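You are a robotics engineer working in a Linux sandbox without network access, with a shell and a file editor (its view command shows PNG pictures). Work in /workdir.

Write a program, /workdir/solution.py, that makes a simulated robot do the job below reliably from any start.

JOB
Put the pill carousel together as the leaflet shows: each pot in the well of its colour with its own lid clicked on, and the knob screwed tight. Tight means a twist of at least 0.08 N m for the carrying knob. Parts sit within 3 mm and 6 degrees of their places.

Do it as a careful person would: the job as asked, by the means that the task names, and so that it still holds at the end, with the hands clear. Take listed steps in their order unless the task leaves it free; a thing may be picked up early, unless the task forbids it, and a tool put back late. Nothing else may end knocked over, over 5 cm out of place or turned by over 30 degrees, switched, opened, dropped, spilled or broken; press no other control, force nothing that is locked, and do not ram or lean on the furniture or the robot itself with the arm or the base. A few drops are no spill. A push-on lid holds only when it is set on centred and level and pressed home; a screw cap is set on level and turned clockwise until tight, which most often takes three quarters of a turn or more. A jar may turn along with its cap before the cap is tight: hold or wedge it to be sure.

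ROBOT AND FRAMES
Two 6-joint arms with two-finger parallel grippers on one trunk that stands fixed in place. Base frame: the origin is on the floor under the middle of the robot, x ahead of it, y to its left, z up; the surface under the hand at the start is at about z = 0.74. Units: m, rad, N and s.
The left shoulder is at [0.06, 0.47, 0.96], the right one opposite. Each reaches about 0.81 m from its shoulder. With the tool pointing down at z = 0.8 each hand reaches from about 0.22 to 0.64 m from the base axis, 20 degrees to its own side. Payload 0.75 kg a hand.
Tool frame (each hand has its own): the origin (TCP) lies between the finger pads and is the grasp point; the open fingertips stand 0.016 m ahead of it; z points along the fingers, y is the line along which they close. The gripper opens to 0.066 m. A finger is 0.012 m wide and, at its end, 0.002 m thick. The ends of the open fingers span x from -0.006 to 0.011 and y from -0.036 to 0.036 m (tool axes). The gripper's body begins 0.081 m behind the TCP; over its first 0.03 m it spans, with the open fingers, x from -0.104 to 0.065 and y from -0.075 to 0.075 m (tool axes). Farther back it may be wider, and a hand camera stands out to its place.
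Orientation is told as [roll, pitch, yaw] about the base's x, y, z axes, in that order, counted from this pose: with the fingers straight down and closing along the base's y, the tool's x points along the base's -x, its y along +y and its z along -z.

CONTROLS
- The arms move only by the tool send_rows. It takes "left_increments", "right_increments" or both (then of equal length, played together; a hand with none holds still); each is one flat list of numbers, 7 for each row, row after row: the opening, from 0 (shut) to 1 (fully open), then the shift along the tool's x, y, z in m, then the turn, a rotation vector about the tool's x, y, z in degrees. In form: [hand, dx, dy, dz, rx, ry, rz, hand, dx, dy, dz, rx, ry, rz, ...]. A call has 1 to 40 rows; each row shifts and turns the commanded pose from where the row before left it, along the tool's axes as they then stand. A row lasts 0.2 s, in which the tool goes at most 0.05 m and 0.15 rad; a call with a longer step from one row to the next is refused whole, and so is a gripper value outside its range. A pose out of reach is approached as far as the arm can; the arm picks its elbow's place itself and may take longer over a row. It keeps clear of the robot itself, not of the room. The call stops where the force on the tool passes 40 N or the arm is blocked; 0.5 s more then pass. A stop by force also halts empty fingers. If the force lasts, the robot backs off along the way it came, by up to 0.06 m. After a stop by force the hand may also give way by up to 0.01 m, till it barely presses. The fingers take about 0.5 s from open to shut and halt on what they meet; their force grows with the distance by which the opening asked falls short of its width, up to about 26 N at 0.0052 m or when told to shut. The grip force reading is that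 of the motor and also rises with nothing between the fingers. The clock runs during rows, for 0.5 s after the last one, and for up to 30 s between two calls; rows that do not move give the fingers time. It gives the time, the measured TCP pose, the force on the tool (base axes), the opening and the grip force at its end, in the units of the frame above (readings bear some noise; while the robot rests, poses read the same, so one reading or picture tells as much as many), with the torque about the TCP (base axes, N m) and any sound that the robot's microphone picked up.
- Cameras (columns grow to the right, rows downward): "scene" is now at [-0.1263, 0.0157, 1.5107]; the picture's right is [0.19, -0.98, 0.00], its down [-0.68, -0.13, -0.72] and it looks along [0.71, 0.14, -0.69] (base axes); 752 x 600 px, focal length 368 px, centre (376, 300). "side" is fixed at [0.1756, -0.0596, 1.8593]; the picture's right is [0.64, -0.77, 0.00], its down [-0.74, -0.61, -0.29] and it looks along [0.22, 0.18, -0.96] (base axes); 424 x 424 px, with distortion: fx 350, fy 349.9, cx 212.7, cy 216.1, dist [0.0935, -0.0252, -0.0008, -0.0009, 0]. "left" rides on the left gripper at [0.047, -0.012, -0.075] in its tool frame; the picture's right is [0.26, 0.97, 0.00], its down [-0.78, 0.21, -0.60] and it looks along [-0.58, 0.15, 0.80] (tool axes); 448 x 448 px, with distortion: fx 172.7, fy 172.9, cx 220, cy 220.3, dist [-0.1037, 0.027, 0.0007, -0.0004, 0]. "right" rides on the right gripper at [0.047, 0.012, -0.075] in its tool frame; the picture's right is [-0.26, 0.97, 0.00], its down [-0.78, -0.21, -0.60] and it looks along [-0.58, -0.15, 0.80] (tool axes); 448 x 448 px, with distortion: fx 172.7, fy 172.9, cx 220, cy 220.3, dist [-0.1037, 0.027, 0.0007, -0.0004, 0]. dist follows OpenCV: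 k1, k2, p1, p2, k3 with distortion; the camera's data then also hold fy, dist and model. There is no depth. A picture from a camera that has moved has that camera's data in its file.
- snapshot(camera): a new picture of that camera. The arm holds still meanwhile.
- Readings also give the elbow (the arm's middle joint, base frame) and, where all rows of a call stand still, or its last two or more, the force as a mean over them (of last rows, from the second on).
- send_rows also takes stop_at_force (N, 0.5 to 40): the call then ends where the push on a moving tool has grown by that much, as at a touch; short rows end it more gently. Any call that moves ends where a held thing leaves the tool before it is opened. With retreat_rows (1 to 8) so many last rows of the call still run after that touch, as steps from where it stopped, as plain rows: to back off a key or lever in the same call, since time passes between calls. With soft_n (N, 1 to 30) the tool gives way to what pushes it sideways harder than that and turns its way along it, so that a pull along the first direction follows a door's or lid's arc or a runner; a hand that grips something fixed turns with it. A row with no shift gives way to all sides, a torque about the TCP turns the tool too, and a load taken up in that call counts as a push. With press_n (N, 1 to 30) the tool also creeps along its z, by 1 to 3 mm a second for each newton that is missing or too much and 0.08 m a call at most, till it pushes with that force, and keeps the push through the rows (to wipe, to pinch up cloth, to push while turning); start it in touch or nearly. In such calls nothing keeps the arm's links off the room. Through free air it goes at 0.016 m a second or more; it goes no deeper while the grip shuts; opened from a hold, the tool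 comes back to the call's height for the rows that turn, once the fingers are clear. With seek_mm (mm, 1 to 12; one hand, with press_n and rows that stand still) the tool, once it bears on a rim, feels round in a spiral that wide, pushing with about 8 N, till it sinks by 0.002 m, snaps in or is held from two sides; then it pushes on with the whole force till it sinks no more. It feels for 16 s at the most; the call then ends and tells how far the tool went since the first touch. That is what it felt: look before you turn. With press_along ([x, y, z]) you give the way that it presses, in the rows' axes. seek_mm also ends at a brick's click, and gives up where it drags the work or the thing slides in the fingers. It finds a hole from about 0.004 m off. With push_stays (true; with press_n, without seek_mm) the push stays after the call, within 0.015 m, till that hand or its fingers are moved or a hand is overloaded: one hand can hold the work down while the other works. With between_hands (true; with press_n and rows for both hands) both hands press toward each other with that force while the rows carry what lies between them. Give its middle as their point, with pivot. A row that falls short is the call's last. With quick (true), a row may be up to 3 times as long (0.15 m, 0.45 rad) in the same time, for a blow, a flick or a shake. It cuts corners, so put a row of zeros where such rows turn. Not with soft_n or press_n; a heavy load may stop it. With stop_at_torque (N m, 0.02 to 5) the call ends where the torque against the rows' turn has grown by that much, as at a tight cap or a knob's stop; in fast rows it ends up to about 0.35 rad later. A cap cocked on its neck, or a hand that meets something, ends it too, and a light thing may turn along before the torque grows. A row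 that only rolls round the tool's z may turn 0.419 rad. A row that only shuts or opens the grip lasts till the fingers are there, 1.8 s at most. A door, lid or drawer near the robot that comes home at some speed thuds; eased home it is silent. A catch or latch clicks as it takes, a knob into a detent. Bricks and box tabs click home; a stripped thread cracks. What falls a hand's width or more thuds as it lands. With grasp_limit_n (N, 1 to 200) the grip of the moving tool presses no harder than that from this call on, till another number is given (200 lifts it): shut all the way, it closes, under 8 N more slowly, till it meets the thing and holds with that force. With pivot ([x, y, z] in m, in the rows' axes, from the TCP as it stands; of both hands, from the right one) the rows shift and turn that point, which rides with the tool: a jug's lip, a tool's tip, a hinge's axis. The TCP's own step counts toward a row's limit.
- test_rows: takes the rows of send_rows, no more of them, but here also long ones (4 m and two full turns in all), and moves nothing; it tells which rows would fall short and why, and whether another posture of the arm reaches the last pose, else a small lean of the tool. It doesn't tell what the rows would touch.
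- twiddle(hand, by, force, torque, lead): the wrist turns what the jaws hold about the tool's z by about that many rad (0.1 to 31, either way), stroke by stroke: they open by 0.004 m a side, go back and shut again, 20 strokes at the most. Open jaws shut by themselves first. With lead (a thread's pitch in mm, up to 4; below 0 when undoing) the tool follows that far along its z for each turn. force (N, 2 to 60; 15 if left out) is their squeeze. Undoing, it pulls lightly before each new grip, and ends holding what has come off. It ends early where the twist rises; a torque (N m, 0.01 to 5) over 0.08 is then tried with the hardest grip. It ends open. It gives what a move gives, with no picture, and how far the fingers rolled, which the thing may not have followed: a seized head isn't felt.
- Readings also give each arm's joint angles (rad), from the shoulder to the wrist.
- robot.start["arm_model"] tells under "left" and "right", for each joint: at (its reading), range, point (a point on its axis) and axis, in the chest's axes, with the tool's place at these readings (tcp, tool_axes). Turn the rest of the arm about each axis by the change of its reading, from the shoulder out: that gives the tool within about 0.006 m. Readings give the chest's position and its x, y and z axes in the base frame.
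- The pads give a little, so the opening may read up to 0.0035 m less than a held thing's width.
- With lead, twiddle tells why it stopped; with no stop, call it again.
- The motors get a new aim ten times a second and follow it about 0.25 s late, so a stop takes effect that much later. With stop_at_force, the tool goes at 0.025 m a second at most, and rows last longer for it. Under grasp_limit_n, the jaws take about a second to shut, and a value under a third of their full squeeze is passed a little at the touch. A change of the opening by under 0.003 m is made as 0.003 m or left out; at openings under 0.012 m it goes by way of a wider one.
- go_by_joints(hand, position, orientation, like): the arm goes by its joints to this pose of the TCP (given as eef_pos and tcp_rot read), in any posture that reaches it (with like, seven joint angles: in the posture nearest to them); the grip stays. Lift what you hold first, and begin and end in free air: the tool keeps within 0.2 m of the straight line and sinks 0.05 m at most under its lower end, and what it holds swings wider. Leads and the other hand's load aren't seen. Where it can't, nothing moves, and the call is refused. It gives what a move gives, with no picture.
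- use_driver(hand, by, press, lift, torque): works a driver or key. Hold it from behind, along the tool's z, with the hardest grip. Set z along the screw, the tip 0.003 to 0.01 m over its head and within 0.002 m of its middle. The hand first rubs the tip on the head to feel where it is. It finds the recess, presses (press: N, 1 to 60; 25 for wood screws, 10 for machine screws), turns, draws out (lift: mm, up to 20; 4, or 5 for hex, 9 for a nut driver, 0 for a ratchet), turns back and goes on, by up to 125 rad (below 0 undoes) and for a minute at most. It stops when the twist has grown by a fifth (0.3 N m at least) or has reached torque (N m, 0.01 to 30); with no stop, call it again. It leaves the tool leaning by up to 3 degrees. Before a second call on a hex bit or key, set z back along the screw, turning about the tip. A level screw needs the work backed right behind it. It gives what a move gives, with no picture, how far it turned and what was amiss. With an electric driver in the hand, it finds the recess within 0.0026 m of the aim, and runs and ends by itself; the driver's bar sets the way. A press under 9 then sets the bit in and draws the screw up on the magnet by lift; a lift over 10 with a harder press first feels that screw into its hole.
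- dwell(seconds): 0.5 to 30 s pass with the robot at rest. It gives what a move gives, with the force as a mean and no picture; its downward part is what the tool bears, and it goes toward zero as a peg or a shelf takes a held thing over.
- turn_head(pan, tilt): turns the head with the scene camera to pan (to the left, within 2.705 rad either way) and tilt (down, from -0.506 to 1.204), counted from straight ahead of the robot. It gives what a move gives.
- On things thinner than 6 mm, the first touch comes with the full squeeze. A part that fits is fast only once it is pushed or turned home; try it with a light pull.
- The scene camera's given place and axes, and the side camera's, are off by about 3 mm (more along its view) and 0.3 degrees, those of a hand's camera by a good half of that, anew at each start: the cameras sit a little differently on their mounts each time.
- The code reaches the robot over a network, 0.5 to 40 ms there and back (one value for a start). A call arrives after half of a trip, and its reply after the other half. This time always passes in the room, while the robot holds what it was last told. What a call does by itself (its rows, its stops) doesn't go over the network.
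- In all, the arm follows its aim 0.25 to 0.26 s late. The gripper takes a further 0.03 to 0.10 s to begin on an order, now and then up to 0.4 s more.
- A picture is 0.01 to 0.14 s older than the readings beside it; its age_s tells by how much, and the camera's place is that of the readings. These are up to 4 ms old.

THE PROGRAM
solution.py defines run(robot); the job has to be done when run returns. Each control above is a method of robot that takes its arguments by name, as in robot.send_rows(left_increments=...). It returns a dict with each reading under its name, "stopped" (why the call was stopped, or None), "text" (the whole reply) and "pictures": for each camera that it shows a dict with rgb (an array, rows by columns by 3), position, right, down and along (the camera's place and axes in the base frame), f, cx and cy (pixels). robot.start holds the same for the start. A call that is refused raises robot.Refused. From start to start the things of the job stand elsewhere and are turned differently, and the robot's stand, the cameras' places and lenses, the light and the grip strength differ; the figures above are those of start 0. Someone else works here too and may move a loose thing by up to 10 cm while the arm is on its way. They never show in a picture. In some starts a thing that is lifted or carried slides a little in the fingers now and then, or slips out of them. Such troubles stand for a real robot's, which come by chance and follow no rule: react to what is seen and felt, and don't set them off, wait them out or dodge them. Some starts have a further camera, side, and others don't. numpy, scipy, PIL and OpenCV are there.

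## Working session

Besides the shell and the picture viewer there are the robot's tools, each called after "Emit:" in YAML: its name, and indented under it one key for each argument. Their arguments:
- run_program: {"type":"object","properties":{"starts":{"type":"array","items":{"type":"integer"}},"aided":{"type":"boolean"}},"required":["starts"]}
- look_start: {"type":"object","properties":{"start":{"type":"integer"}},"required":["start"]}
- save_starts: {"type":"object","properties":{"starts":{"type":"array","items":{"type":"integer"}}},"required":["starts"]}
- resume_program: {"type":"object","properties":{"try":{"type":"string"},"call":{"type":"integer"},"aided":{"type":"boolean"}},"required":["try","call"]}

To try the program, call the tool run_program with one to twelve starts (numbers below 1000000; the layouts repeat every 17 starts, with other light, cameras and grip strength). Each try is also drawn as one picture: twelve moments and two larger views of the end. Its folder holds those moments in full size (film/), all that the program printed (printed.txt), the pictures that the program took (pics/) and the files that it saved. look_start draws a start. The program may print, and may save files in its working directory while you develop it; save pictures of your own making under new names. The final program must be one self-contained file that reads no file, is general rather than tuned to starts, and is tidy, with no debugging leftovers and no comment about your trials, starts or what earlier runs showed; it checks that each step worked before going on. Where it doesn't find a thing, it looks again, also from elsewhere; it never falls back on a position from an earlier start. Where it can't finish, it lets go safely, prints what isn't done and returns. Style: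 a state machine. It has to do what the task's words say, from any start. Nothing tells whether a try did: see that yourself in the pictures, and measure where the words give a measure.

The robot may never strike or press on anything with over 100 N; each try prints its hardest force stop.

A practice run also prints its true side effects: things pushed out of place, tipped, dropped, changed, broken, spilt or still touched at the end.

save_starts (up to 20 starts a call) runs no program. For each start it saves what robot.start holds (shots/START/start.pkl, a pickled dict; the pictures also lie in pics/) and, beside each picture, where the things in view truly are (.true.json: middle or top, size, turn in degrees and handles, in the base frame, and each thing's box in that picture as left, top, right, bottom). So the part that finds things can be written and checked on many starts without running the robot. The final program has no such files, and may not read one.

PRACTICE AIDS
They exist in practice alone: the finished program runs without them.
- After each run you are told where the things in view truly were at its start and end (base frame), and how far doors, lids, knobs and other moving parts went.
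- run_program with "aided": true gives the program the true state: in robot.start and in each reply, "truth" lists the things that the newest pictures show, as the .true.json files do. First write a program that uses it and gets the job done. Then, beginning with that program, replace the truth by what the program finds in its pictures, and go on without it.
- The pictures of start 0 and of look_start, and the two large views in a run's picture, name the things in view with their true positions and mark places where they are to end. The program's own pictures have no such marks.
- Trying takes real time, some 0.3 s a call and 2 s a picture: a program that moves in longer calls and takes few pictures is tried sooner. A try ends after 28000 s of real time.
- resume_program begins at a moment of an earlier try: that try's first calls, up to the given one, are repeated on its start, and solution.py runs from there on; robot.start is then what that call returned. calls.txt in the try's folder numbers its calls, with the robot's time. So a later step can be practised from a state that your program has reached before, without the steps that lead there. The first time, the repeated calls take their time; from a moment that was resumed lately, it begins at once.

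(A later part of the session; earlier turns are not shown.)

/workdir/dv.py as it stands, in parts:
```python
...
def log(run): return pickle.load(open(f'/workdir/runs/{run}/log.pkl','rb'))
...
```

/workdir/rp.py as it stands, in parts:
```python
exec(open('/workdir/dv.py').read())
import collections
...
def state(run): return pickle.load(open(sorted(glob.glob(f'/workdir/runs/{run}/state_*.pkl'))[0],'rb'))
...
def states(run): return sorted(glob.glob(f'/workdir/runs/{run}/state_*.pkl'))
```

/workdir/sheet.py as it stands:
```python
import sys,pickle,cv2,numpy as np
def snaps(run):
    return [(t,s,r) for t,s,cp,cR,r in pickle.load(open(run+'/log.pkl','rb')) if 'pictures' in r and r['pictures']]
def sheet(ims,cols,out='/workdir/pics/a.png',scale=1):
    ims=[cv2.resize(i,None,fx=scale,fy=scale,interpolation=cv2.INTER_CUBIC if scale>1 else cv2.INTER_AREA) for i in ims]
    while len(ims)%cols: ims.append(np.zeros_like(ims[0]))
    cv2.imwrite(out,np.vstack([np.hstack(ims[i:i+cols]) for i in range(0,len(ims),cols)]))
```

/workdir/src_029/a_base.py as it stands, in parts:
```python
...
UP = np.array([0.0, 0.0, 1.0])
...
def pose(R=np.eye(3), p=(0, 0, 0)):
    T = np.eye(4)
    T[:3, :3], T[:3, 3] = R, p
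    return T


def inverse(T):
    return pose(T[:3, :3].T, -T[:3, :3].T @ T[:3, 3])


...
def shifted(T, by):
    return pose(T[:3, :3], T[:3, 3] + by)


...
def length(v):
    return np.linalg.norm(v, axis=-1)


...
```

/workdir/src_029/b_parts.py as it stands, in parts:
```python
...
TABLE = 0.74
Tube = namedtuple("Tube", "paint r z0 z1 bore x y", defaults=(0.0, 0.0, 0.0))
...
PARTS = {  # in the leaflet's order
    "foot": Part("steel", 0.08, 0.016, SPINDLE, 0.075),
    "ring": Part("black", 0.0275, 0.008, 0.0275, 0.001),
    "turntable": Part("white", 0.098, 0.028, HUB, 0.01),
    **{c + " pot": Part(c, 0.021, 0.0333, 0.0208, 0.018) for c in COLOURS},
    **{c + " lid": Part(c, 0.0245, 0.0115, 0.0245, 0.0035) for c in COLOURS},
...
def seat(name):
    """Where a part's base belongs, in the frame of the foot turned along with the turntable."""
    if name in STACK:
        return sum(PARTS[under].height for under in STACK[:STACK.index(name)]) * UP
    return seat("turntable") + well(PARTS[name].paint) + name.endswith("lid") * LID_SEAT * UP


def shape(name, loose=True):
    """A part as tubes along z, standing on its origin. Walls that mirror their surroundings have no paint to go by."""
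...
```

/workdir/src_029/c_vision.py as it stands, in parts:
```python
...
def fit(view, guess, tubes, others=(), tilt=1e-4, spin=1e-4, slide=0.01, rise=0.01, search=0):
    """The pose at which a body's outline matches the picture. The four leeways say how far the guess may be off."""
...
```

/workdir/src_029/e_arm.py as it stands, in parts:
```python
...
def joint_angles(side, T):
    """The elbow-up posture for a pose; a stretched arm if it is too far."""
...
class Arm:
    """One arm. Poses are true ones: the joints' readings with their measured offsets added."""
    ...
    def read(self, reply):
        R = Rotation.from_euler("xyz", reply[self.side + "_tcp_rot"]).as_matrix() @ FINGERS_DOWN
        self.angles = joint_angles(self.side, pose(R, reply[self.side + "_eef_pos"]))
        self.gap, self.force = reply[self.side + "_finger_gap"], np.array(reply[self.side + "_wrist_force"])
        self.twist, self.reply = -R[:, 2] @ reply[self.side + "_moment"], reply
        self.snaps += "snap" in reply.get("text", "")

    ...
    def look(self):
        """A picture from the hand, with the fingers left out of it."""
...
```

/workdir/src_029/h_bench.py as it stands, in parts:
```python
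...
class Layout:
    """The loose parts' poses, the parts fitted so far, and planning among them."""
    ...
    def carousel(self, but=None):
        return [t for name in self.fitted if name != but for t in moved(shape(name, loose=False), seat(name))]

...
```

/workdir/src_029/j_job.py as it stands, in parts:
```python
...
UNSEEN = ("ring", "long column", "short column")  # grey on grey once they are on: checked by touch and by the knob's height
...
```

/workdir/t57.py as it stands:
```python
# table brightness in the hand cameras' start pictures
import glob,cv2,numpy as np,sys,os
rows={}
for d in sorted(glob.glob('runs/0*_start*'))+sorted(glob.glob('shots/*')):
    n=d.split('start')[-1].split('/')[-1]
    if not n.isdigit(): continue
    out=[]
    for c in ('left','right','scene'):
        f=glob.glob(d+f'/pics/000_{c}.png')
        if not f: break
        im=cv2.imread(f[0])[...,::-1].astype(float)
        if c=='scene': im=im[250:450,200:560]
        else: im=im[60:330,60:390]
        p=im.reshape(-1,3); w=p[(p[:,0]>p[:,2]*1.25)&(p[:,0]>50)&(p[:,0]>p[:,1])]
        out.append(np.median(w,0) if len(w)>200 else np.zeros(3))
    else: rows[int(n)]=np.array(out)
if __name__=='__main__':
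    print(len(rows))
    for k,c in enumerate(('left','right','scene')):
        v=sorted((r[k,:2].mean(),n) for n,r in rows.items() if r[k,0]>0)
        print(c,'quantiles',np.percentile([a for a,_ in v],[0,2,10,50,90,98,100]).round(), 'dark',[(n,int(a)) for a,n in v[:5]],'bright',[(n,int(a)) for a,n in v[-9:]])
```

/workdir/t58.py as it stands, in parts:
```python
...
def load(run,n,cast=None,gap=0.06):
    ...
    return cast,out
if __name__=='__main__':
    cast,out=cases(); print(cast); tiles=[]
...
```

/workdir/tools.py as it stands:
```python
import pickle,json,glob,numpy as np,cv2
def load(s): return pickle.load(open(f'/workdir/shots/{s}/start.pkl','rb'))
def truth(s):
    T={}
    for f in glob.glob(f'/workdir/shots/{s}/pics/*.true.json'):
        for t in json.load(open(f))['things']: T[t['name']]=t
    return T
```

```bash
cd /workdir && python3 t57.py; cat src/j_job.py; cat src/d_survey.py
```

```text
180
left quantiles [ 58.  85.  89. 106. 130. 154. 184.] dark [(2042, 58), (680015, 81), (2053, 82), (680013, 85), (2060, 85)] bright [(2005, 147), (30, 147), (765000, 149), (2006, 150), (4, 152), (2033, 157), (2016, 157), (510016, 158), (765005, 183)]
right quantiles [ 66.  73.  83.  98. 119. 139. 162.] dark [(340010, 66), (340004, 68), (765004, 70), (44, 72), (340000, 73)] bright [(2034, 128), (30, 128), (340009, 130), (2008, 135), (2006, 137), (2009, 142), (2022, 149), (4, 150), (935007, 161)]
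scene quantiles [ 57.  61.  66.  83. 100. 111. 128.] dark [(340004, 57), (20, 59), (340011, 59), (67, 60), (340010, 61)] bright [(2041, 105), (2029, 109), (2049, 109), (4, 110), (2006, 111), (2009, 111), (850005, 112), (51, 127), (340005, 127)]
# ---------------------------------------------------------------- the job, as a state machine

UNSEEN = ("ring", "long column", "short column")  # grey on grey once they are on: checked by touch and by the knob's height


class Job:
    """Each state is a method that does one step and returns the next state."""

    def __init__(self, robot):
        self.bench, self.troubles = Bench(robot), (Setback, robot.Refused)
        self.measured, self.tidied_for = False, np.zeros(3)
        self.name = self.stance = self.site = self.turning = self.errand = None
        self.unfastened = None  # a lid or the knob that is at its place, but not yet fast
        self.retaken = False
        self.steps, self.setbacks, self.tries, self.shifted = 0, 0, 0, []  # since a part was last fitted

    def run(self):
        state = self.start
        while state:
            self.steps += 1
            if self.steps > 70 or self.setbacks > 8:
                state = self.stop
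            try:
                say("===", state.__name__, self.name)
                state = state()
            except self.troubles as why:
                print("Setback:", why)
                say("!! Setback", why)
                self.setbacks += 1
                state = None if self.setbacks > 12 else self.plan if isinstance(why, Moved) else self.recover
        self.report()

    def to_do(self):
        return [name for name in PARTS if name not in self.bench.fitted]

    # -- finding out

    def start(self):
        for arm in self.bench.arms:
            arm.regain()
        return self.survey

    def survey(self):
        bench = self.bench
        head = bench.survey()
        if not self.measured:
            bench.measure_arms(head)
            self.measured = True
            return self.survey
        return self.search if bench.missing() else self.plan

    def search(self):
        """Look from close by for what the head does not see."""
        bench = self.bench
        say("missing", bench.missing())
        if self.errand == self.fit and self.name in bench.missing() and self.name not in UNSEEN and self.at_its_place():
            self.count_in()
        bench.search_by_hand()
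        if {"foot", *self.to_do()[:1]} & set(bench.missing()):
            bench.mirages = []
            raise Setback("not found: " + ", ".join(bench.missing()))
        return self.plan

    def at_its_place(self):
        return self.bench.seated(self.bench.look_over(self.bench.hand, self.name), self.name)

    def strike_off(self):
        self.bench.fitted.remove(self.name)
        self.unfastened = None

    # -- deciding

    def plan(self):
        bench, to_do = self.bench, self.to_do()
        dump_state(bench, self.name)
        if self.unfastened:
            return self.retake
        if not to_do:
            return self.stop
        self.site, blocking = bench.foot_place()
        if bench.held:
            return self.park_part
        if to_do[0] not in bench.at:
            return self.survey
        if blocking:
            return self.shift(blocking)
        if length(self.site - bench.centre) > 0:
            return self.drag_foot
        if length(self.site - self.tidied_for) > 0.025:
            cramped = [name for name in to_do if name in bench.at and name not in STACK[:3] and name not in self.shifted
                       and not bench.handy(name, bench.at[name][:3, 3], self.site) and bench.to_shift(name, self.site)]
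            if cramped:
                return self.shift(cramped)
            self.tidied_for = self.site
        self.site, self.name = None, to_do[0]
        self.stance = bench.direct(self.name)
        if not self.stance:
            return self.shift([self.name])
        self.turning = self.name not in STACK and bench.wanted_turn(self.stance.arm, self.name, self.stance.lean)
        self.errand = self.fit
        if self.name in ("ring", "turntable") and bench.measured_by is not self.stance.arm:
            return self.measure_foot
        return self.dial if self.turning else self.pick

    def shift(self, names):
        """Plan to park one of these parts elsewhere, or else what lies next to it."""
        bench = self.bench
        away = {name: length(T[:3, 3] - bench.at[names[0]][:3, 3]) - PARTS[name].r for name, T in bench.at.items()}
        neighbours = [name for name in sorted(away, key=away.get)
                      if away[name] < 0.12 and name not in ("foot", *names, *self.shifted)]
        for self.name in names + neighbours:
            self.stance = bench.to_shift(self.name, self.site)
            if self.stance:
                self.errand = self.park_part
                return self.pick
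        bench.shunned = []
        bench.doubt(names[0])
        raise Setback(f"the {names[0]} is out of reach")

    # -- doing

    def drag_foot(self):
        stance = self.bench.to_drag(self.site)
        if not stance:
            raise Setback("the foot is out of reach")
        self.bench.drag_foot(stance, self.site)
        return self.plan

    def measure_foot(self):
        """The ring and the turntable, once picked up, hide the spindle from the hand's camera."""
        self.bench.look_over(self.stance.arm, self.name)
        return self.plan

    def dial(self):
        self.bench.dial(*self.bench.to_dial(self.turning))
        return self.plan

    def pick(self):
        self.tries = 0
        say("stance", self.stance.arm.side, "lean %.1f cost %.1f" % (self.stance.lean, self.stance.cost))
        self.bench.pick(self.stance, self.name)
        return self.errand

    def park_part(self):
        bench = self.bench
        place = (bench.to_park(bench.hand, bench.held, bench.lean, self.site)
                 or bench.to_park(bench.hand, bench.held, bench.lean, anywhere=True))
        if not place:
            raise Setback(f"there is no room to set the {bench.held} down")
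        bench.set_down(place[0], place[1].yaw)
        self.shifted.append(self.name)
        return self.survey if self.errand == self.fit else self.plan

    def fit(self):
        bench = self.bench
        bench.glance()
        self.retaken = False
        if self.name in STACK:
            bench.thread_on()
            return self.start_screwing if self.name == "knob" else self.lower
        bench.set_in_well()
        return self.click if self.name.endswith("lid") else self.turn_on

    def count_in(self):
        """Note that the part in question is at its place."""
        bench = self.bench
        if self.name not in bench.fitted:
            bench.fitted.append(self.name)
        if self.name == "knob" or self.name.endswith("lid") and not bench.hand.snaps:
            self.unfastened = self.name

    def lower(self):
        self.count_in()
        self.bench.slide_down()
        return self.release

    def click(self):
        """A lid that does not click is first left to settle on its pot, and next time set on anew."""
        if self.bench.press_lid():
            return self.turn_on
        if self.retaken:
            raise Setback(f"the {self.name} did not click on")
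        self.count_in()
        return self.release

    def start_screwing(self):
        bench = self.bench
        bench.hand.trim[1] = (bench.hand.trim[0] + bench.hand.trim[2]) / 2
        bench.knob = bench.base()
        tight = bench.turn_knob()
        say("first stroke", (bench.base() - bench.knob) * 1e3)
        if bench.base()[2] > bench.knob[2] + 0.0025 and not self.retaken:
            raise Setback("the knob has come off the spindle")
        self.count_in()
        bench.held = None
        return self.tightened if tight else self.screw

    def screw(self):
        self.bench.regrip_knob()
        return self.tightened if self.bench.turn_knob() else self.screw

    def tightened(self):
        bench = self.bench
        if bench.knob[2] - bench.centre[2] > seat("knob")[2] + 0.0045:
            raise Setback("the knob is stuck above its place")
        self.unfastened = None
        return self.release

    def turn_on(self):
        """While the hand is still at the turntable, bring the next well round."""
        bench = self.bench
        self.count_in()
        bench.held, following = None, self.to_do()[0]
        stance = following not in STACK and following in bench.at and bench.direct(following)
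        angle = stance and bench.wanted_turn(stance.arm, following, stance.lean)
        if angle and bench.to_swing(bench.hand, PARTS[self.name], seat(self.name), bench.lean, angle):
            bench.swing(angle)
        return self.release

    def release(self):
        bench, part = self.bench, PARTS[self.name]
        if self.name in STACK:
            bench.let_go(wide(part), bench.centre[2] + SPINDLE_TIP + 0.015 - bench.base()[2])
        else:
            bench.let_go(narrow(part), 0.045)
        return self.check

    def check(self):
        bench = self.bench
        view = bench.hand.look()
        bench.locate(view, "foot")
        if self.name not in UNSEEN and not bench.seated(view, self.name) and not self.at_its_place():
            self.strike_off()
            raise Setback(f"the {self.name} is not at its place")
        if not self.unfastened:
            self.steps, self.setbacks, self.shifted, bench.shunned = 0, 0, [], []
        return self.plan

    # -- when something has gone wrong

    def recover(self):
        bench = self.bench
        for arm in bench.arms:
            arm.regain()
        if bench.held and bench.held.endswith("lid") and bench.hand.snaps:
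            self.count_in()
        if bench.held and bench.held not in bench.fitted and bench.grips(PARTS[bench.held]):
            self.tries += 1
            return self.errand if self.tries < 3 else self.plan
        if bench.hand:
            bench.let_go(max(bench.hand.opening, bench.hand.gap + 0.008), 0.03)
        return self.survey

    def retake(self):
        """Grip the unfastened lid or knob where it sits."""
        bench, self.name = self.bench, self.unfastened
        if not self.at_its_place():
            self.strike_off()
            raise Setback(f"the {self.name} is not at its place")
        stance = bench.to_retake(self.name)
        if not stance:
            bench.shunned = []
            raise Setback(f"the {self.name} is out of reach")
        self.strike_off()
        self.errand, self.tries, self.retaken = self.fit, 0, True
        bench.retake(stance, self.name)
        return self.start_screwing if self.name == "knob" else self.click

    def stop(self):
        bench = self.bench
        if bench.held and bench.held not in bench.fitted and self.setbacks < 11:
            self.park_part()
        elif bench.hand and bench.hand.opening == 0:
            bench.let_go(bench.hand.gap + 0.008, 0.03)
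        for arm in bench.arms:
            bench.park(arm)

    def report(self):
        undone = [f"fastening the {self.unfastened}"] * bool(self.unfastened) + self.to_do()
        if undone:
            print("Not done:", ", ".join(undone))
        else:
            print(f"The carousel is put together: every lid clicked, and the knob took {self.bench.tightness:.2f} N m.")


def run(robot):
    Job(robot).run()
# ---------------------------------------------------------------- finding the parts from the head

CELL = 0.004
GRID = np.stack(np.meshgrid(np.arange(0.16, 0.86, CELL), np.arange(-0.8, 0.8, CELL), [TABLE], indexing="ij"), -1)[:, :, 0]
MIDDLE = GRID[20:126:2, 95:306:2].reshape(-1, 3)  # most of this is bare table top
# Brightness against the table top, as a logarithm: usual value and spread.
BRIGHTNESS = {"foot": (0.5, 0.3), "ring": (-0.45, 0.3), "dish": (0.65, 0.35), "long column": (0.15, 0.6),
              "short column": (0.1, 0.6), "turntable": (0.85, 0.3)}


def opened(mask, width):
    """The mask without what is narrower than width."""
    return cv2.morphologyEx(np.uint8(mask), cv2.MORPH_OPEN, np.ones((width, width), np.uint8), borderValue=0)


def table_top(view):
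    """Two masks over GRID: the table, and where its bare wood shows."""
    px = view.pixels(GRID)
    wood = (sample(view.share["wood"], px) > 0.5) & view.sees(GRID)
    wood = cv2.morphologyEx(np.uint8(wood), cv2.MORPH_CLOSE, np.ones((3, 3), np.uint8))
    count, labels, stats, _ = cv2.connectedComponentsWithStats(opened(wood, 5))
    broad = opened(labels == 1 + stats[1:, cv2.CC_STAT_AREA].argmax(), 13) if count > 1 else 0 * wood
    if not broad[GRID[:, 0, 0] < 0.45].any():
        raise Setback("the table is not in view")
    rows, columns = broad.sum(1), broad[GRID[:, 0, 0] < 0.45].sum(0)  # its legs and the floor may be wood, too
    rows, columns = (np.flatnonzero(counts > 0.6 * counts.max()) for counts in (rows, columns))
    broad[:rows[0]] = broad[:, :columns[0]] = broad[:, columns[-1] + 1:] = 0
    table = cv2.fillConvexPoly(0 * wood, cv2.convexHull(cv2.findNonZero(broad)), 1) > 0
    return table, table & (opened(wood, 3) > 0)


def fixtures(table, bare, tubes):
    """Whatever else stands on the table, as tall posts."""
    covered = cv2.erode(np.uint8(table), np.ones((5, 5), np.uint8)) & ~bare
    for t in tubes:
        covered[length(GRID[..., :2] - (t.x, t.y)) < t.r + 0.01] = 0
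    covered = opened(covered | (1 - opened(1 - covered, 7)), 19)
    rim = covered - cv2.erode(covered, np.ones((7, 7), np.uint8))
    return [Tube("", 0.01, 0, TABLE + 0.3, 0, x, y) for x, y, _ in GRID[::3, ::3][rim[::3, ::3] > 0]]


def silhouette(view, spots, r, height, count=24):
    """For upright cylinders at these spots, the pixels round their outlines."""
    angles = np.linspace(0, 2 * np.pi, count, endpoint=False)
    toward = np.arctan2(*(view.eye - spots).T[1::-1])
    z = height * np.clip(0.5 - 1.5 * np.cos(angles), 0, 1)
    return view.pixels(spots[:, None] + r * heading(toward[:, None] + angles) + z[:, None] * UP)


def likeness(view, name):
    """How much each pixel looks like this part."""
    share = view.share[PARTS[name].paint]
    if name not in BRIGHTNESS:
        return cv2.morphologyEx(share, cv2.MORPH_CLOSE, np.ones((5, 5), np.uint8))
    usual, spread = BRIGHTNESS[name]
    off = np.maximum(abs(view.light - view.table_light - usual) - spread, 0)
    share = share * np.exp(-(off / 0.2) ** 2)
    return np.float32(share + sum(view.share[c] for c in COLOURS) if name == "turntable" else share)


def best_spot(view, name, allowed, claimed):
    """Where the picture looks most like this part standing on the table, and how much."""
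    r, height = PARTS[name][1:3]
    height = PLATE if name == "turntable" else height
    like = likeness(view, name) * ~claimed
    spots = GRID[allowed]
    spots = spots[sample(cv2.blur(like, (5, 5)), view.pixels(spots + height / 2 * UP)[:, None])[:, 0] > 0.25]
    if not len(spots):
        return 0.0, None
    inside = sum(weight * sample(like, silhouette(view, spots, share * r, height)).mean(1)
                 for share, weight in ((0.3, 0.2), (0.65, 0.35), (0.85, 0.45)))
    around = silhouette(view, spots, r + 0.007, height)
    wood = sample(view.share["wood"], around).mean(1)
    score = inside * (1 - sample(like, around).mean(1)) * (wood ** 2 if "column" in name else np.minimum(1, 2 * wood))
    return float(score.max()), spots[score.argmax()]


def turntable_angle(view, spot):
    """The bearing of the first well of a turntable that lies at spot."""
    angles = np.arange(0, 2 * np.pi, 0.04)
    rim = 0.0235 * heading(np.linspace(0, 2 * np.pi, 16, endpoint=False)) + 0.009 * UP
    score = sum(sample(view.share[c], view.pixels(spot + WELL_CIRCLE * heading(angles + i * WELL_STEP)[:, None] + rim)).mean(1)
                for i, c in enumerate(COLOURS))
    return angles[score.argmax()]


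def brightness(view, spot):
    return sample(view.light, silhouette(view, spot[None], 0.012, 0.02)).mean()


def find_parts(view, names, allowed, known=()):
    """Poses of those named parts that the picture shows on the table; known tubes are not looked at."""
    claimed, allowed, spots = np.zeros(view.hidden.shape, np.uint8), allowed.copy(), {}

    def claim(tubes):
        for t in tubes:
            px = silhouette(view, np.array([[t.x, t.y, t.z0]]), 1.05 * t.r + 0.002, t.z1 - t.z0)[0]
            cv2.fillConvexPoly(claimed, cv2.convexHull(np.int32(px.round())), 1)
            allowed[length(GRID[..., :2] - (t.x, t.y)) < t.r + 0.006] = False

    claim(known)
    for widest, narrowest in itertools.pairwise((1, 0.05, 0.015, 0)):
        best = {name: best_spot(view, name, allowed, claimed > 0) for name in names if narrowest < PARTS[name].r <= widest}
        while best:
            name = max(best, key=lambda n: best[n][0])
            score, spot = best.pop(name)
            if score < 0.3:
                break
            spots[name] = spot
            claim(moved(shape(name), spot))
            for other, (_, there) in best.items():
                if there is not None and length(there - spot) < PARTS[name].r + PARTS[other].r + 0.04:
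                    best[other] = best_spot(view, other, allowed, claimed > 0)
    for pot, lid in ((c + " pot", c + " lid") for c in COLOURS):
        if pot in spots and lid in spots and brightness(view, spots[pot]) > brightness(view, spots[lid]):
            spots[pot], spots[lid] = spots[lid], spots[pot]
    found = {}
    for name, spot in spots.items():
        T = pose(about_z(turntable_angle(view, spot) if name == "turntable" else 0), spot)
        found[name] = fit(view, T, shape(name), spin=0.05 if name == "turntable" else 1e-4, slide=0.005, rise=1e-5).T
    return found
```

```bash
cd /workdir && nproc && free -g | head -2 && cat dv.py && ls runs/*/log.pkl | wc -l && ls -d runs/02[6-9]_* | tr '\n' ' ' && sed -n '/def look/,/return/p' src/e_arm.py && cat src/dev.py
```

```text
2
               total        used        free      shared  buff/cache   available
Mem:               3           0           3           0           0           3
import glob,pickle,sys,time
for f in sorted(glob.glob('/workdir/src/[a-z]_*.py')): exec(open(f).read())
from tools import *
from sheet import sheet
np.set_printoptions(suppress=True,linewidth=200,precision=1)
NM={'carousel foot':'foot','glide ring':'ring','carousel turntable':'turntable','dose dish':'dish'}
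def nm(n): return NM.get(n,n.replace(' pill pot',' pot').replace(' pot lid',' lid'))
def log(run): return pickle.load(open(f'/workdir/runs/{run}/log.pkl','rb'))
def bgr(v,g=.75): return np.ascontiguousarray((255*(np.asarray(v.rgb if hasattr(v,'rgb') else v['rgb'])[...,::-1]/255.)**g).astype(np.uint8))
def pics(L,cam): return [k['reply']['pictures'][cam] for t,k in L if t=='snapshot' and cam in k['reply']['pictures']]
115
runs/026_start0 runs/027_start0 runs/028_start0 runs/029_start680000 runs/029_start680001 runs/029_start680002 runs/029_start680003 runs/029_start680004 runs/029_start680012 runs/029_start680013 runs/029_start680014 runs/029_start680015 runs/029_start680016 runs/029_start850005 runs/029_start850008     def look(self):
        """A picture from the hand, with the fingers left out of it."""
        view = View(self.robot.snapshot(camera=self.side)["pictures"][self.side], self.T @ self.mount)
        for sign in (-1, 1):
            corners = apply(inverse(self.mount), (FINGER + (0, self.gap / 2, 0)) * (1, sign, 1))
            hull = cv2.convexHull(np.float32(corners[:, :2] / np.maximum(corners[:, 2:], 0.004)))[:, 0]
            rim = np.linspace(hull, np.roll(hull, -1, 0), 12, axis=1).reshape(-1, 2).clip(-1.7, 1.7)
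            cv2.fillPoly(view.hidden, [np.int32(view.pixels(apply(view.T, np.c_[rim, np.ones(len(rim))])).round())], 1)
        view.hidden[385:] = 1
        view.hidden = cv2.dilate(view.hidden, np.ones((9, 9), np.uint8))
        return view.balance(self.cast)
# ---- DEV ONLY
import pickle, time, traceback
np.set_printoptions(suppress=True, linewidth=220, precision=2)
LOG = []
_out = open("dev.txt", "w")
def say(*a):
    print("[%.1f]" % _now[0], *a, file=_out, flush=True)
_now = [0.0]; CAP = 1500; _t0 = time.time()
def note(tag, **k): LOG.append((tag, k))
class Tap:
    def __init__(s, robot):
        s._r = robot; s.start = robot.start; s.Refused = robot.Refused; s.truth = {}
        LOG.append(("start", dict(reply=robot.start))); s._take(robot.start)
    def _take(s, r):
        if "t" in r: _now[0] = r["t"]
        tr = r.get("truth") or []
        for t in (tr.get("things", []) if isinstance(tr, dict) else tr): s.truth[t["name"]] = t
    def __getattr__(s, name):
        f = getattr(s._r, name)
        def call(**k):
            if _now[0] > CAP or len(LOG) > 2500 or time.time() - _t0 > 4800: raise RuntimeError("dev cap")
            r = f(**k); LOG.append((name, dict(args=k, reply=r))); s._take(r)
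            extra = [l for l in r["text"].split("\n") if l and not l.startswith(("t:", "left_", "right_", "chest", "head pan", "left joints", "right joints"))]
            if name != "snapshot" and (extra or r.get("stopped")): say("   >>", name, r.get("stopped"), extra)
            return r
        return call
_tap = [None]
def truth_of(name):
    n = {"foot": "carousel foot", "ring": "glide ring", "turntable": "carousel turntable", "dish": "dose dish"}.get(name, name.replace(" pot", " pill pot").replace(" lid", " pot lid"))
    t = _tap[0].truth.get(n)
    return "T%s/%s/%s" % (t["centre"], t["tilt"], t["yaw"]) if t else ""
def dev_run(robot, body):
    tap = _tap[0] = Tap(robot)
    try: body(tap)
    except Exception:
        say(traceback.format_exc()); print(traceback.format_exc()[-600:])
    finally:
        pickle.dump(LOG, open("log.pkl", "wb"))
def dump_state(b, tag):
    import copy
    d = {k: v for k, v in b.__dict__.items() if k not in ("robot", "arms", "hand", "measured_by")}
    d["arms"] = [{k: v for k, v in a.__dict__.items() if k not in ("robot", "reply")} for a in b.arms]
    d["fixtures"] = [tuple(t) for t in d["fixtures"]]
    d["hand"] = b.arms.index(b.hand) if getattr(b, "hand", None) else None
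    n = len([1 for t, k in LOG if "args" in k]) + _base[0]
    pickle.dump(d, open(f"state_{n:04d}.pkl", "wb")); say("STATE", n, tag)
_base = [0]
def load_state(b, path):
    d = pickle.load(open(path, "rb")); _base[0] = int(path[-8:-4])
    for a, s in zip(b.arms, d.pop("arms")): a.__dict__.update(s)
    h = d.pop("hand"); b.hand = None if h is None else b.arms[h]
    b.__dict__.update(d); b.fixtures = [Tube(*t) for t in b.fixtures]
def resumed(robot, path):
    job = Job.__new__(Job); b = job.bench = Bench.__new__(Bench); b.robot = robot
    b.arms = [Arm.__new__(Arm), Arm.__new__(Arm)]
    load_state(b, path)
    for a in b.arms: a.robot = robot; a.reply = robot.start
    job.measured, job.setbacks, job.failed_fits, job.steps = True, 0, 0, 0; job.tidied_for = b.centre if len(b.fitted) > 1 else np.zeros(3); b.knob = None
    job.name = job.stance = job.site = job.turning = job.errand = None
    job.start = job.plan
    return job
```

```bash
cd /workdir && ls -d runs/*/log.pkl | sed 's/runs\///; s/\/log.pkl//' | tr '\n' ' ' && cat > t60.py <<'E'
exec(open('/workdir/rp.py').read())
runs=[r.split('/')[-2] for r in sorted(glob.glob('runs/02[0-9]_*/log.pkl')) if len(states(r.split('/')[-2]))>15]
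runs=[r for r in runs if r.startswith('029') or r.split('start')[1] in ('4','30','510016','340010','340004','340009')]
print(runs)
data=[]
for run in runs:
    st=state(run); L=log(run); pic=None
    for t,k in L:
        if t=='snapshot': pic=list(k['reply']['pictures'].values())[0];tr=k['reply'].get('truth')
        if t=='locate' and 'others' in k:
            a=[x for x in st['arms'] if x['side']==k['side']][0]
            p=dict(pic); p['rgb']=cv2.imencode('.png',np.asarray(pic['rgb'],np.uint8))[1]
            data.append(dict(run=run,k=k,pic=p,arm=a))
    del L
pickle.dump(data,open('/tmp/reg.pkl','wb')); print(len(data))
E
python3 t60.py; ls -la /tmp/reg.pkl
```

```text
004_start9 005_start26 005_start9 006_start3 006_start9 007_start0 007_start1 007_start11 007_start13 007_start15 007_start5 007_start7 007_start8 008_start9 009_start9 010_start9 011_start7 011_start9 012_start0 012_start2 012_start3 012_start4 012_start5 012_start6 012_start7 013_start0 014_start0 015_start0 015_start1 015_start10 015_start12 015_start13 015_start2 015_start3 015_start4 015_start5 015_start6 015_start7 015_start8 016_start10 017_start11 017_start13 017_start14 017_start15 017_start16 017_start17 017_start20 017_start21 017_start27 017_start5 017_start6 017_start9 018_start18 018_start19 018_start23 018_start24 018_start25 018_start29 018_start31 018_start33 018_start34 018_start37 018_start38 018_start40 019_start28 019_start30 019_start32 019_start35 019_start42 019_start43 019_start44 019_start55 019_start57 019_start59 019_start72 019_start74 023_start51 023_start53 023_start54 023_start56 023_start58 023_start63 023_start64 023_start65 023_start67 023_start76 023_start89 023_start91 025_start170005 025_start255001 025_start340005 025_start340008 025_start425003 025_start510012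 025_start510013 025_start510014 025_start510015 025_start510016 025_start595009 025_start680005 026_start0 027_start0 028_start0 029_start680000 029_start680001 029_start680002 029_start680003 029_start680004 029_start680012 029_start680013 029_start680014 029_start680015 029_start680016 029_start850005 029_start850008 ['025_start510016', '029_start680000', '029_start680001', '029_start680002', '029_start680003', '029_start680004', '029_start680012', '029_start680013', '029_start680014', '029_start680015', '029_start680016', '029_start850005', '029_start850008']
896
-rw-r--r-- 1 agent agent 259225452 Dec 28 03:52 /tmp/reg.pkl
```

```bash
cd /workdir && cat > t61.py <<'E'
# usage: t61.py srcdir gain step out
import sys,os
os.environ['OMP_NUM_THREADS']='1'; os.environ['OPENBLAS_NUM_THREADS']='1'
src,gain,step,out=sys.argv[1],float(sys.argv[2]),int(sys.argv[3]),sys.argv[4]
exec(open('/workdir/rp.py').read().replace("open('/workdir/dv.py').read()","open('/workdir/dv.py').read().replace('/workdir/src/','/workdir/%s/')"%src))
cv2.setNumThreads(1)
def view(d,gain):
    k=d['k']; pic=dict(d['pic']); pic['rgb']=np.clip(cv2.imdecode(pic['rgb'],1)*gain,0,255)
    a=Arm.__new__(Arm);a.__dict__.update(d['arm']);a.gap=k['gap']
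    class R:
        def snapshot(s,camera): return {'pictures':{camera:pic}}
    a.robot=R();T=k['cam']@inverse(a.mount);a.angles=joint_angles(a.side,T)-a.offsets
    if gain!=1: a.cast=a.cast*(1+0.35*(gain-1))
    v=a.look();v.T=k['cam'];return v
def redo(d,v):
    k=d['k']; name=k['name']; others=[(T,[Tube(*t) for t in ts]) for T,ts in k['others']]
    leeways = dict(tilt=0.003, slide=0.02, rise=0.002 if PARTS[name].r > 0.015 else 0.0005, search=24)
    if name=='foot':
        L=Layout([]); L.fitted=k['fitted']
        f=fit(v,k['guess'],L.carousel(),others,spin=0.1 if 'turntable' in L.fitted else 1e-4,**leeways)
        last=L.fitted[-1]; s=None
        if last not in UNSEEN and last!='foot' and not any(length(T[:3,3]-k['cam'][:3,3])<0.13 for T,_ in others):
            T=f.T@pose(p=seat(last))
            s=fit(v,T,shape(last,loose=False),[(f.T,L.carousel(but=last))],tilt=0.02, slide=0.002, rise=0.003, search=6)
            s=(last,s.quality,length(s.T[:3,3]-T[:3,3]))
        return f,s
    guess = shifted(k['guess'], (TABLE - k['guess'][2, 3]) * UP)
    return fit(v, guess, shape(name), others, spin=0.1 if name == "turntable" else 1e-4, **leeways),None
if __name__=='__main__':
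    data=pickle.load(open('/tmp/reg.pkl','rb')); res=[]
    for i,d in list(enumerate(data))[::step]:
        v=view(d,gain); f,s=redo(d,v)
        res.append(dict(i=i,run=d['run'],name=d['k']['name'],n=len(d['k']['fitted']),light=v.table_light,q=f.quality,T=f.T,was=d['k']['T'],seated=s))
    pickle.dump(res,open(out,'wb'))
E
(time python3 t61.py src_029 1 1 /tmp/old1.pkl) 2>&1 | grep real & (time python3 t61.py src_029 1.45 1 /tmp/old145.pkl) 2>&1 | tail -4; wait
cat > t62.py <<'E'
import pickle,sys,numpy as np,collections
np.set_printoptions(suppress=True,precision=2,linewidth=200)
for p in sys.argv[1:]:
    R=pickle.load(open(p,'rb')); print(p,len(R),'light',np.percentile([r['light'] for r in R],[2,50,98]))
    g=collections.defaultdict(list)
    for r in R:
        n=r['name'] if r['name']!='foot' else 'foot' if r['n']<3 else 'car<10' if r['n']<10 else 'car<17' if r['n']<17 else 'car17+'
        if n.split()[0] in ('green','yellow','red','blue','purple'): n='other '+n.split()[1]
        e=np.linalg.norm(r['T'][:3,3]-r['was'][:3,3])*1e3
        g[n].append((r['q'],e,r['q']<.45 or abs(r['T'][2,3]-.74)>.006))
        if r['seated']:
            s=r['seated']; n=s[0]
            if n.split()[0] in ('green','yellow','red','blue','purple'): n='other '+n.split()[1]
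            g['seated '+n].append((s[1],s[2]*1e3,not(s[1]>.5 and s[2]<.011)))
    for n in sorted(g):
        a=np.array(g[n]); print('  %-20s n %3d  q med %.2f min %.2f  err med %.1f p90 %.1f max %.1f  fail %d'%(n,len(a),np.median(a[:,0]),a[:,0].min(),np.median(a[:,1]),np.percentile(a[:,1],90),a[:,1].max(),a[:,2].sum()))
E
python3 t62.py /tmp/old1.pkl /tmp/old145.pkl
```

```text
real	1m45.307s
user	1m41.323s
sys	0m2.122s
real	1m45.872s
/tmp/old1.pkl 896 light [4.29 4.57 4.91]
  car17+               n 119  q med 0.77 min 0.68  err med 0.0 p90 0.0 max 0.0  fail 0
  car<10               n 227  q med 0.85 min 0.64  err med 0.0 p90 0.0 max 0.0  fail 0
  car<17               n 200  q med 0.81 min 0.66  err med 0.0 p90 0.0 max 0.0  fail 0
  dish                 n  14  q med 0.98 min 0.86  err med 0.0 p90 0.0 max 0.0  fail 0
  foot                 n  60  q med 1.00 min 0.89  err med 0.0 p90 0.0 max 0.0  fail 0
  knob                 n  18  q med 0.95 min 0.00  err med 0.0 p90 0.0 max 0.0  fail 1
  long column          n  16  q med 0.98 min 0.91  err med 0.0 p90 0.0 max 0.0  fail 0
  orange lid           n  15  q med 0.98 min 0.07  err med 0.0 p90 0.0 max 0.0  fail 1
  orange pot           n  15  q med 1.00 min 0.00  err med 0.0 p90 0.0 max 0.0  fail 1
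  other lid            n  65  q med 0.97 min 0.84  err med 0.0 p90 0.0 max 0.0  fail 0
  other pot            n  71  q med 1.00 min 0.84  err med 0.0 p90 0.0 max 0.0  fail 0
  pink lid             n  14  q med 0.99 min 0.94  err med 0.0 p90 0.0 max 0.0  fail 0
  pink pot             n  14  q med 1.00 min 0.94  err med 0.0 p90 0.0 max 0.0  fail 0
  ring                 n  21  q med 0.97 min 0.00  err med 0.0 p90 0.0 max 0.0  fail 1
  seated dish          n  13  q med 0.95 min 0.80  err med 2.1 p90 2.8 max 3.2  fail 0
  seated knob          n  13  q med 0.83 min 0.67  err med 1.3 p90 1.8 max 1.9  fail 0
  seated orange lid    n  13  q med 0.96 min 0.89  err med 0.6 p90 1.0 max 1.1  fail 0
  seated orange pot    n  23  q med 0.92 min 0.00  err med 0.9 p90 1.4 max 2.4  fail 3
  seated other lid     n  82  q med 0.97 min 0.00  err med 0.7 p90 1.4 max 4.0  fail 6
  seated other pot     n  82  q med 0.93 min 0.00  err med 0.9 p90 1.6 max 4.5  fail 3
  seated pink lid      n  13  q med 0.95 min 0.89  err med 0.6 p90 2.1 max 2.5  fail 0
  seated pink pot      n  14  q med 0.85 min 0.70  err med 1.7 p90 7.7 max 12.2  fail 1
  seated turntable     n  31  q med 0.87 min 0.68  err med 0.1 p90 0.2 max 0.2  fail 0
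  short column         n  13  q med 0.96 min 0.86  err med 0.0 p90 0.0 max 0.0  fail 0
  turntable            n  14  q med 0.90 min 0.81  err med 0.0 p90 0.0 max 0.0  fail 0
/tmp/old145.pkl 896 light [4.57 4.9  5.31]
  car17+               n 119  q med 0.72 min 0.34  err med 0.5 p90 0.8 max 1.6  fail 3
  car<10               n 227  q med 0.82 min 0.29  err med 0.1 p90 0.4 max 3.0  fail 1
  car<17               n 200  q med 0.80 min 0.47  err med 0.2 p90 0.6 max 1.1  fail 0
  dish                 n  14  q med 0.89 min 0.67  err med 0.5 p90 15.3 max 17.6  fail 3
  foot                 n  60  q med 1.00 min 0.78  err med 0.0 p90 0.1 max 0.2  fail 0
  knob                 n  18  q med 0.95 min 0.00  err med 0.1 p90 0.5 max 0.9  fail 1
  long column          n  16  q med 0.98 min 0.90  err med 0.0 p90 0.0 max 0.1  fail 0
  orange lid           n  15  q med 0.96 min 0.08  err med 0.4 p90 4.5 max 18.9  fail 1
  orange pot           n  15  q med 0.93 min 0.00  err med 0.4 p90 4.2 max 8.3  fail 2
  other lid            n  65  q med 0.97 min 0.81  err med 0.2 p90 0.8 max 1.1  fail 0
  other pot            n  71  q med 1.00 min 0.83  err med 0.2 p90 0.9 max 2.2  fail 0
  pink lid             n  14  q med 0.97 min 0.62  err med 0.3 p90 3.8 max 5.4  fail 0
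  pink pot             n  14  q med 0.94 min 0.61  err med 0.4 p90 5.1 max 5.8  fail 1
  ring                 n  21  q med 0.97 min 0.00  err med 0.0 p90 0.1 max 0.3  fail 1
  seated dish          n  13  q med 0.95 min 0.57  err med 2.8 p90 4.0 max 5.9  fail 0
  seated knob          n  13  q med 0.85 min 0.64  err med 1.1 p90 1.7 max 2.1  fail 0
  seated orange lid    n  13  q med 0.91 min 0.22  err med 1.1 p90 6.5 max 12.6  fail 3
  seated orange pot    n  23  q med 0.74 min 0.00  err med 1.3 p90 4.5 max 6.2  fail 7
  seated other lid     n  82  q med 0.96 min 0.00  err med 0.8 p90 1.5 max 3.0  fail 7
  seated other pot     n  82  q med 0.90 min 0.00  err med 1.2 p90 2.3 max 7.9  fail 5
  seated pink lid      n  13  q med 0.86 min 0.37  err med 2.5 p90 8.5 max 10.6  fail 5
  seated pink pot      n  14  q med 0.65 min 0.48  err med 5.9 p90 11.3 max 18.8  fail 3
  seated turntable     n  31  q med 0.80 min 0.39  err med 0.1 p90 0.3 max 1.1  fail 1
  short column         n  13  q med 0.96 min 0.85  err med 0.0 p90 0.1 max 0.1  fail 0
  turntable            n  14  q med 0.79 min 0.66  err med 0.1 p90 0.2 max 0.4  fail 0
```

```bash
cd /workdir && cat > t63.py <<'E'
import pickle,cv2,numpy as np,collections
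np.set_printoptions(suppress=True,precision=2,linewidth=200)
D=pickle.load(open('/tmp/reg.pkl','rb')); g=collections.defaultdict(list)
for d in D:
    if d['k']['name']=='foot' and 3<=len(d['k']['fitted'])<12:
        im=cv2.GaussianBlur(cv2.imdecode(d['pic']['rgb'],1).astype(np.float32),(0,0),.7).reshape(-1,3)
        top=im[np.argsort(im.sum(1))[-1500:]]
        g[d['run'],d['k']['side']].append(np.r_[np.median(top,0),d['arm']['cast']])
for k in sorted(g): print(k,len(g[k]),np.median(g[k],0),np.max(g[k],0)[:3])
E
python3 t63.py
```

```text
('025_start510016', 'left') 7 [232.44 226.02 226.43   0.06   0.05] [252.31 246.7  247.48]
('025_start510016', 'right') 15 [192.19 192.79 195.39  -0.05   0.09] [230.3  232.23 234.72]
('029_start680000', 'left') 7 [217.82 212.94 207.33   0.03   0.  ] [254.77 254.73 254.54]
('029_start680000', 'right') 20 [252.97 250.58 245.44   0.04  -0.01] [254.82 254.82 254.73]
('029_start680001', 'left') 5 [225.84 219.29 215.33   0.03  -0.02] [239.51 233.78 231.17]
('029_start680001', 'right') 15 [208.07 206.19 204.85  -0.01   0.  ] [223.51 221.54 219.63]
('029_start680002', 'left') 3 [252.68 252.21 251.5   -0.01   0.04] [253.28 253.07 252.13]
('029_start680002', 'right') 19 [214.08 214.84 216.38  -0.03   0.06] [236.4 240.2 243.1]
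('029_start680003', 'left') 1 [201.57 203.1  204.65  -0.08   0.13] [201.57 203.1  204.65]
('029_start680003', 'right') 18 [205.63 209.97 213.14  -0.11   0.15] [231.96 236.61 238.03]
('029_start680004', 'left') 1 [235.8  232.23 231.09   0.05  -0.01] [235.8  232.23 231.09]
('029_start680004', 'right') 17 [229.03 223.37 219.16   0.07  -0.03] [254.16 250.05 248.23]
('029_start680012', 'left') 3 [241.39 237.63 231.19  -0.    -0.03] [248.41 245.64 240.91]
('029_start680012', 'right') 17 [253.83 248.66 241.86   0.07  -0.06] [254.89 254.88 254.77]
('029_start680013', 'left') 9 [230.43 223.29 221.82   0.08   0.01] [254.83 254.84 254.83]
('029_start680013', 'right') 15 [226.24 210.82 204.46   0.15  -0.03] [254.71 254.65 254.6 ]
('029_start680014', 'left') 5 [206.53 230.5  246.62  -0.21   0.14] [226.78 251.42 254.64]
('029_start680014', 'right') 17 [235.96 236.65 245.    -0.04   0.09] [254.98 254.98 254.99]
('029_start680015', 'left') 1 [227.3  236.44 243.1   -0.08   0.08] [227.3  236.44 243.1 ]
('029_start680015', 'right') 19 [231.94 225.98 227.     0.04   0.04] [254.46 250.51 251.54]
('029_start680016', 'left') 7 [218.93 214.8  213.72   0.09  -0.01] [254.78 254.83 254.84]
('029_start680016', 'right') 15 [202.34 194.82 189.39   0.08  -0.03] [226.9  222.95 221.15]
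('029_start850005', 'left') 15 [248.54 249.1  248.96   0.05   0.01] [254.99 254.99 254.99]
('029_start850005', 'right') 13 [243.19 246.68 250.04   0.01   0.03] [254.83 254.83 254.83]
('029_start850008', 'left') 7 [229.65 223.49 213.94   0.1   -0.07] [250.06 241.53 228.75]
('029_start850008', 'right') 17 [219.92 212.11 208.66   0.11  -0.05] [247.37 243.4  243.22]
```

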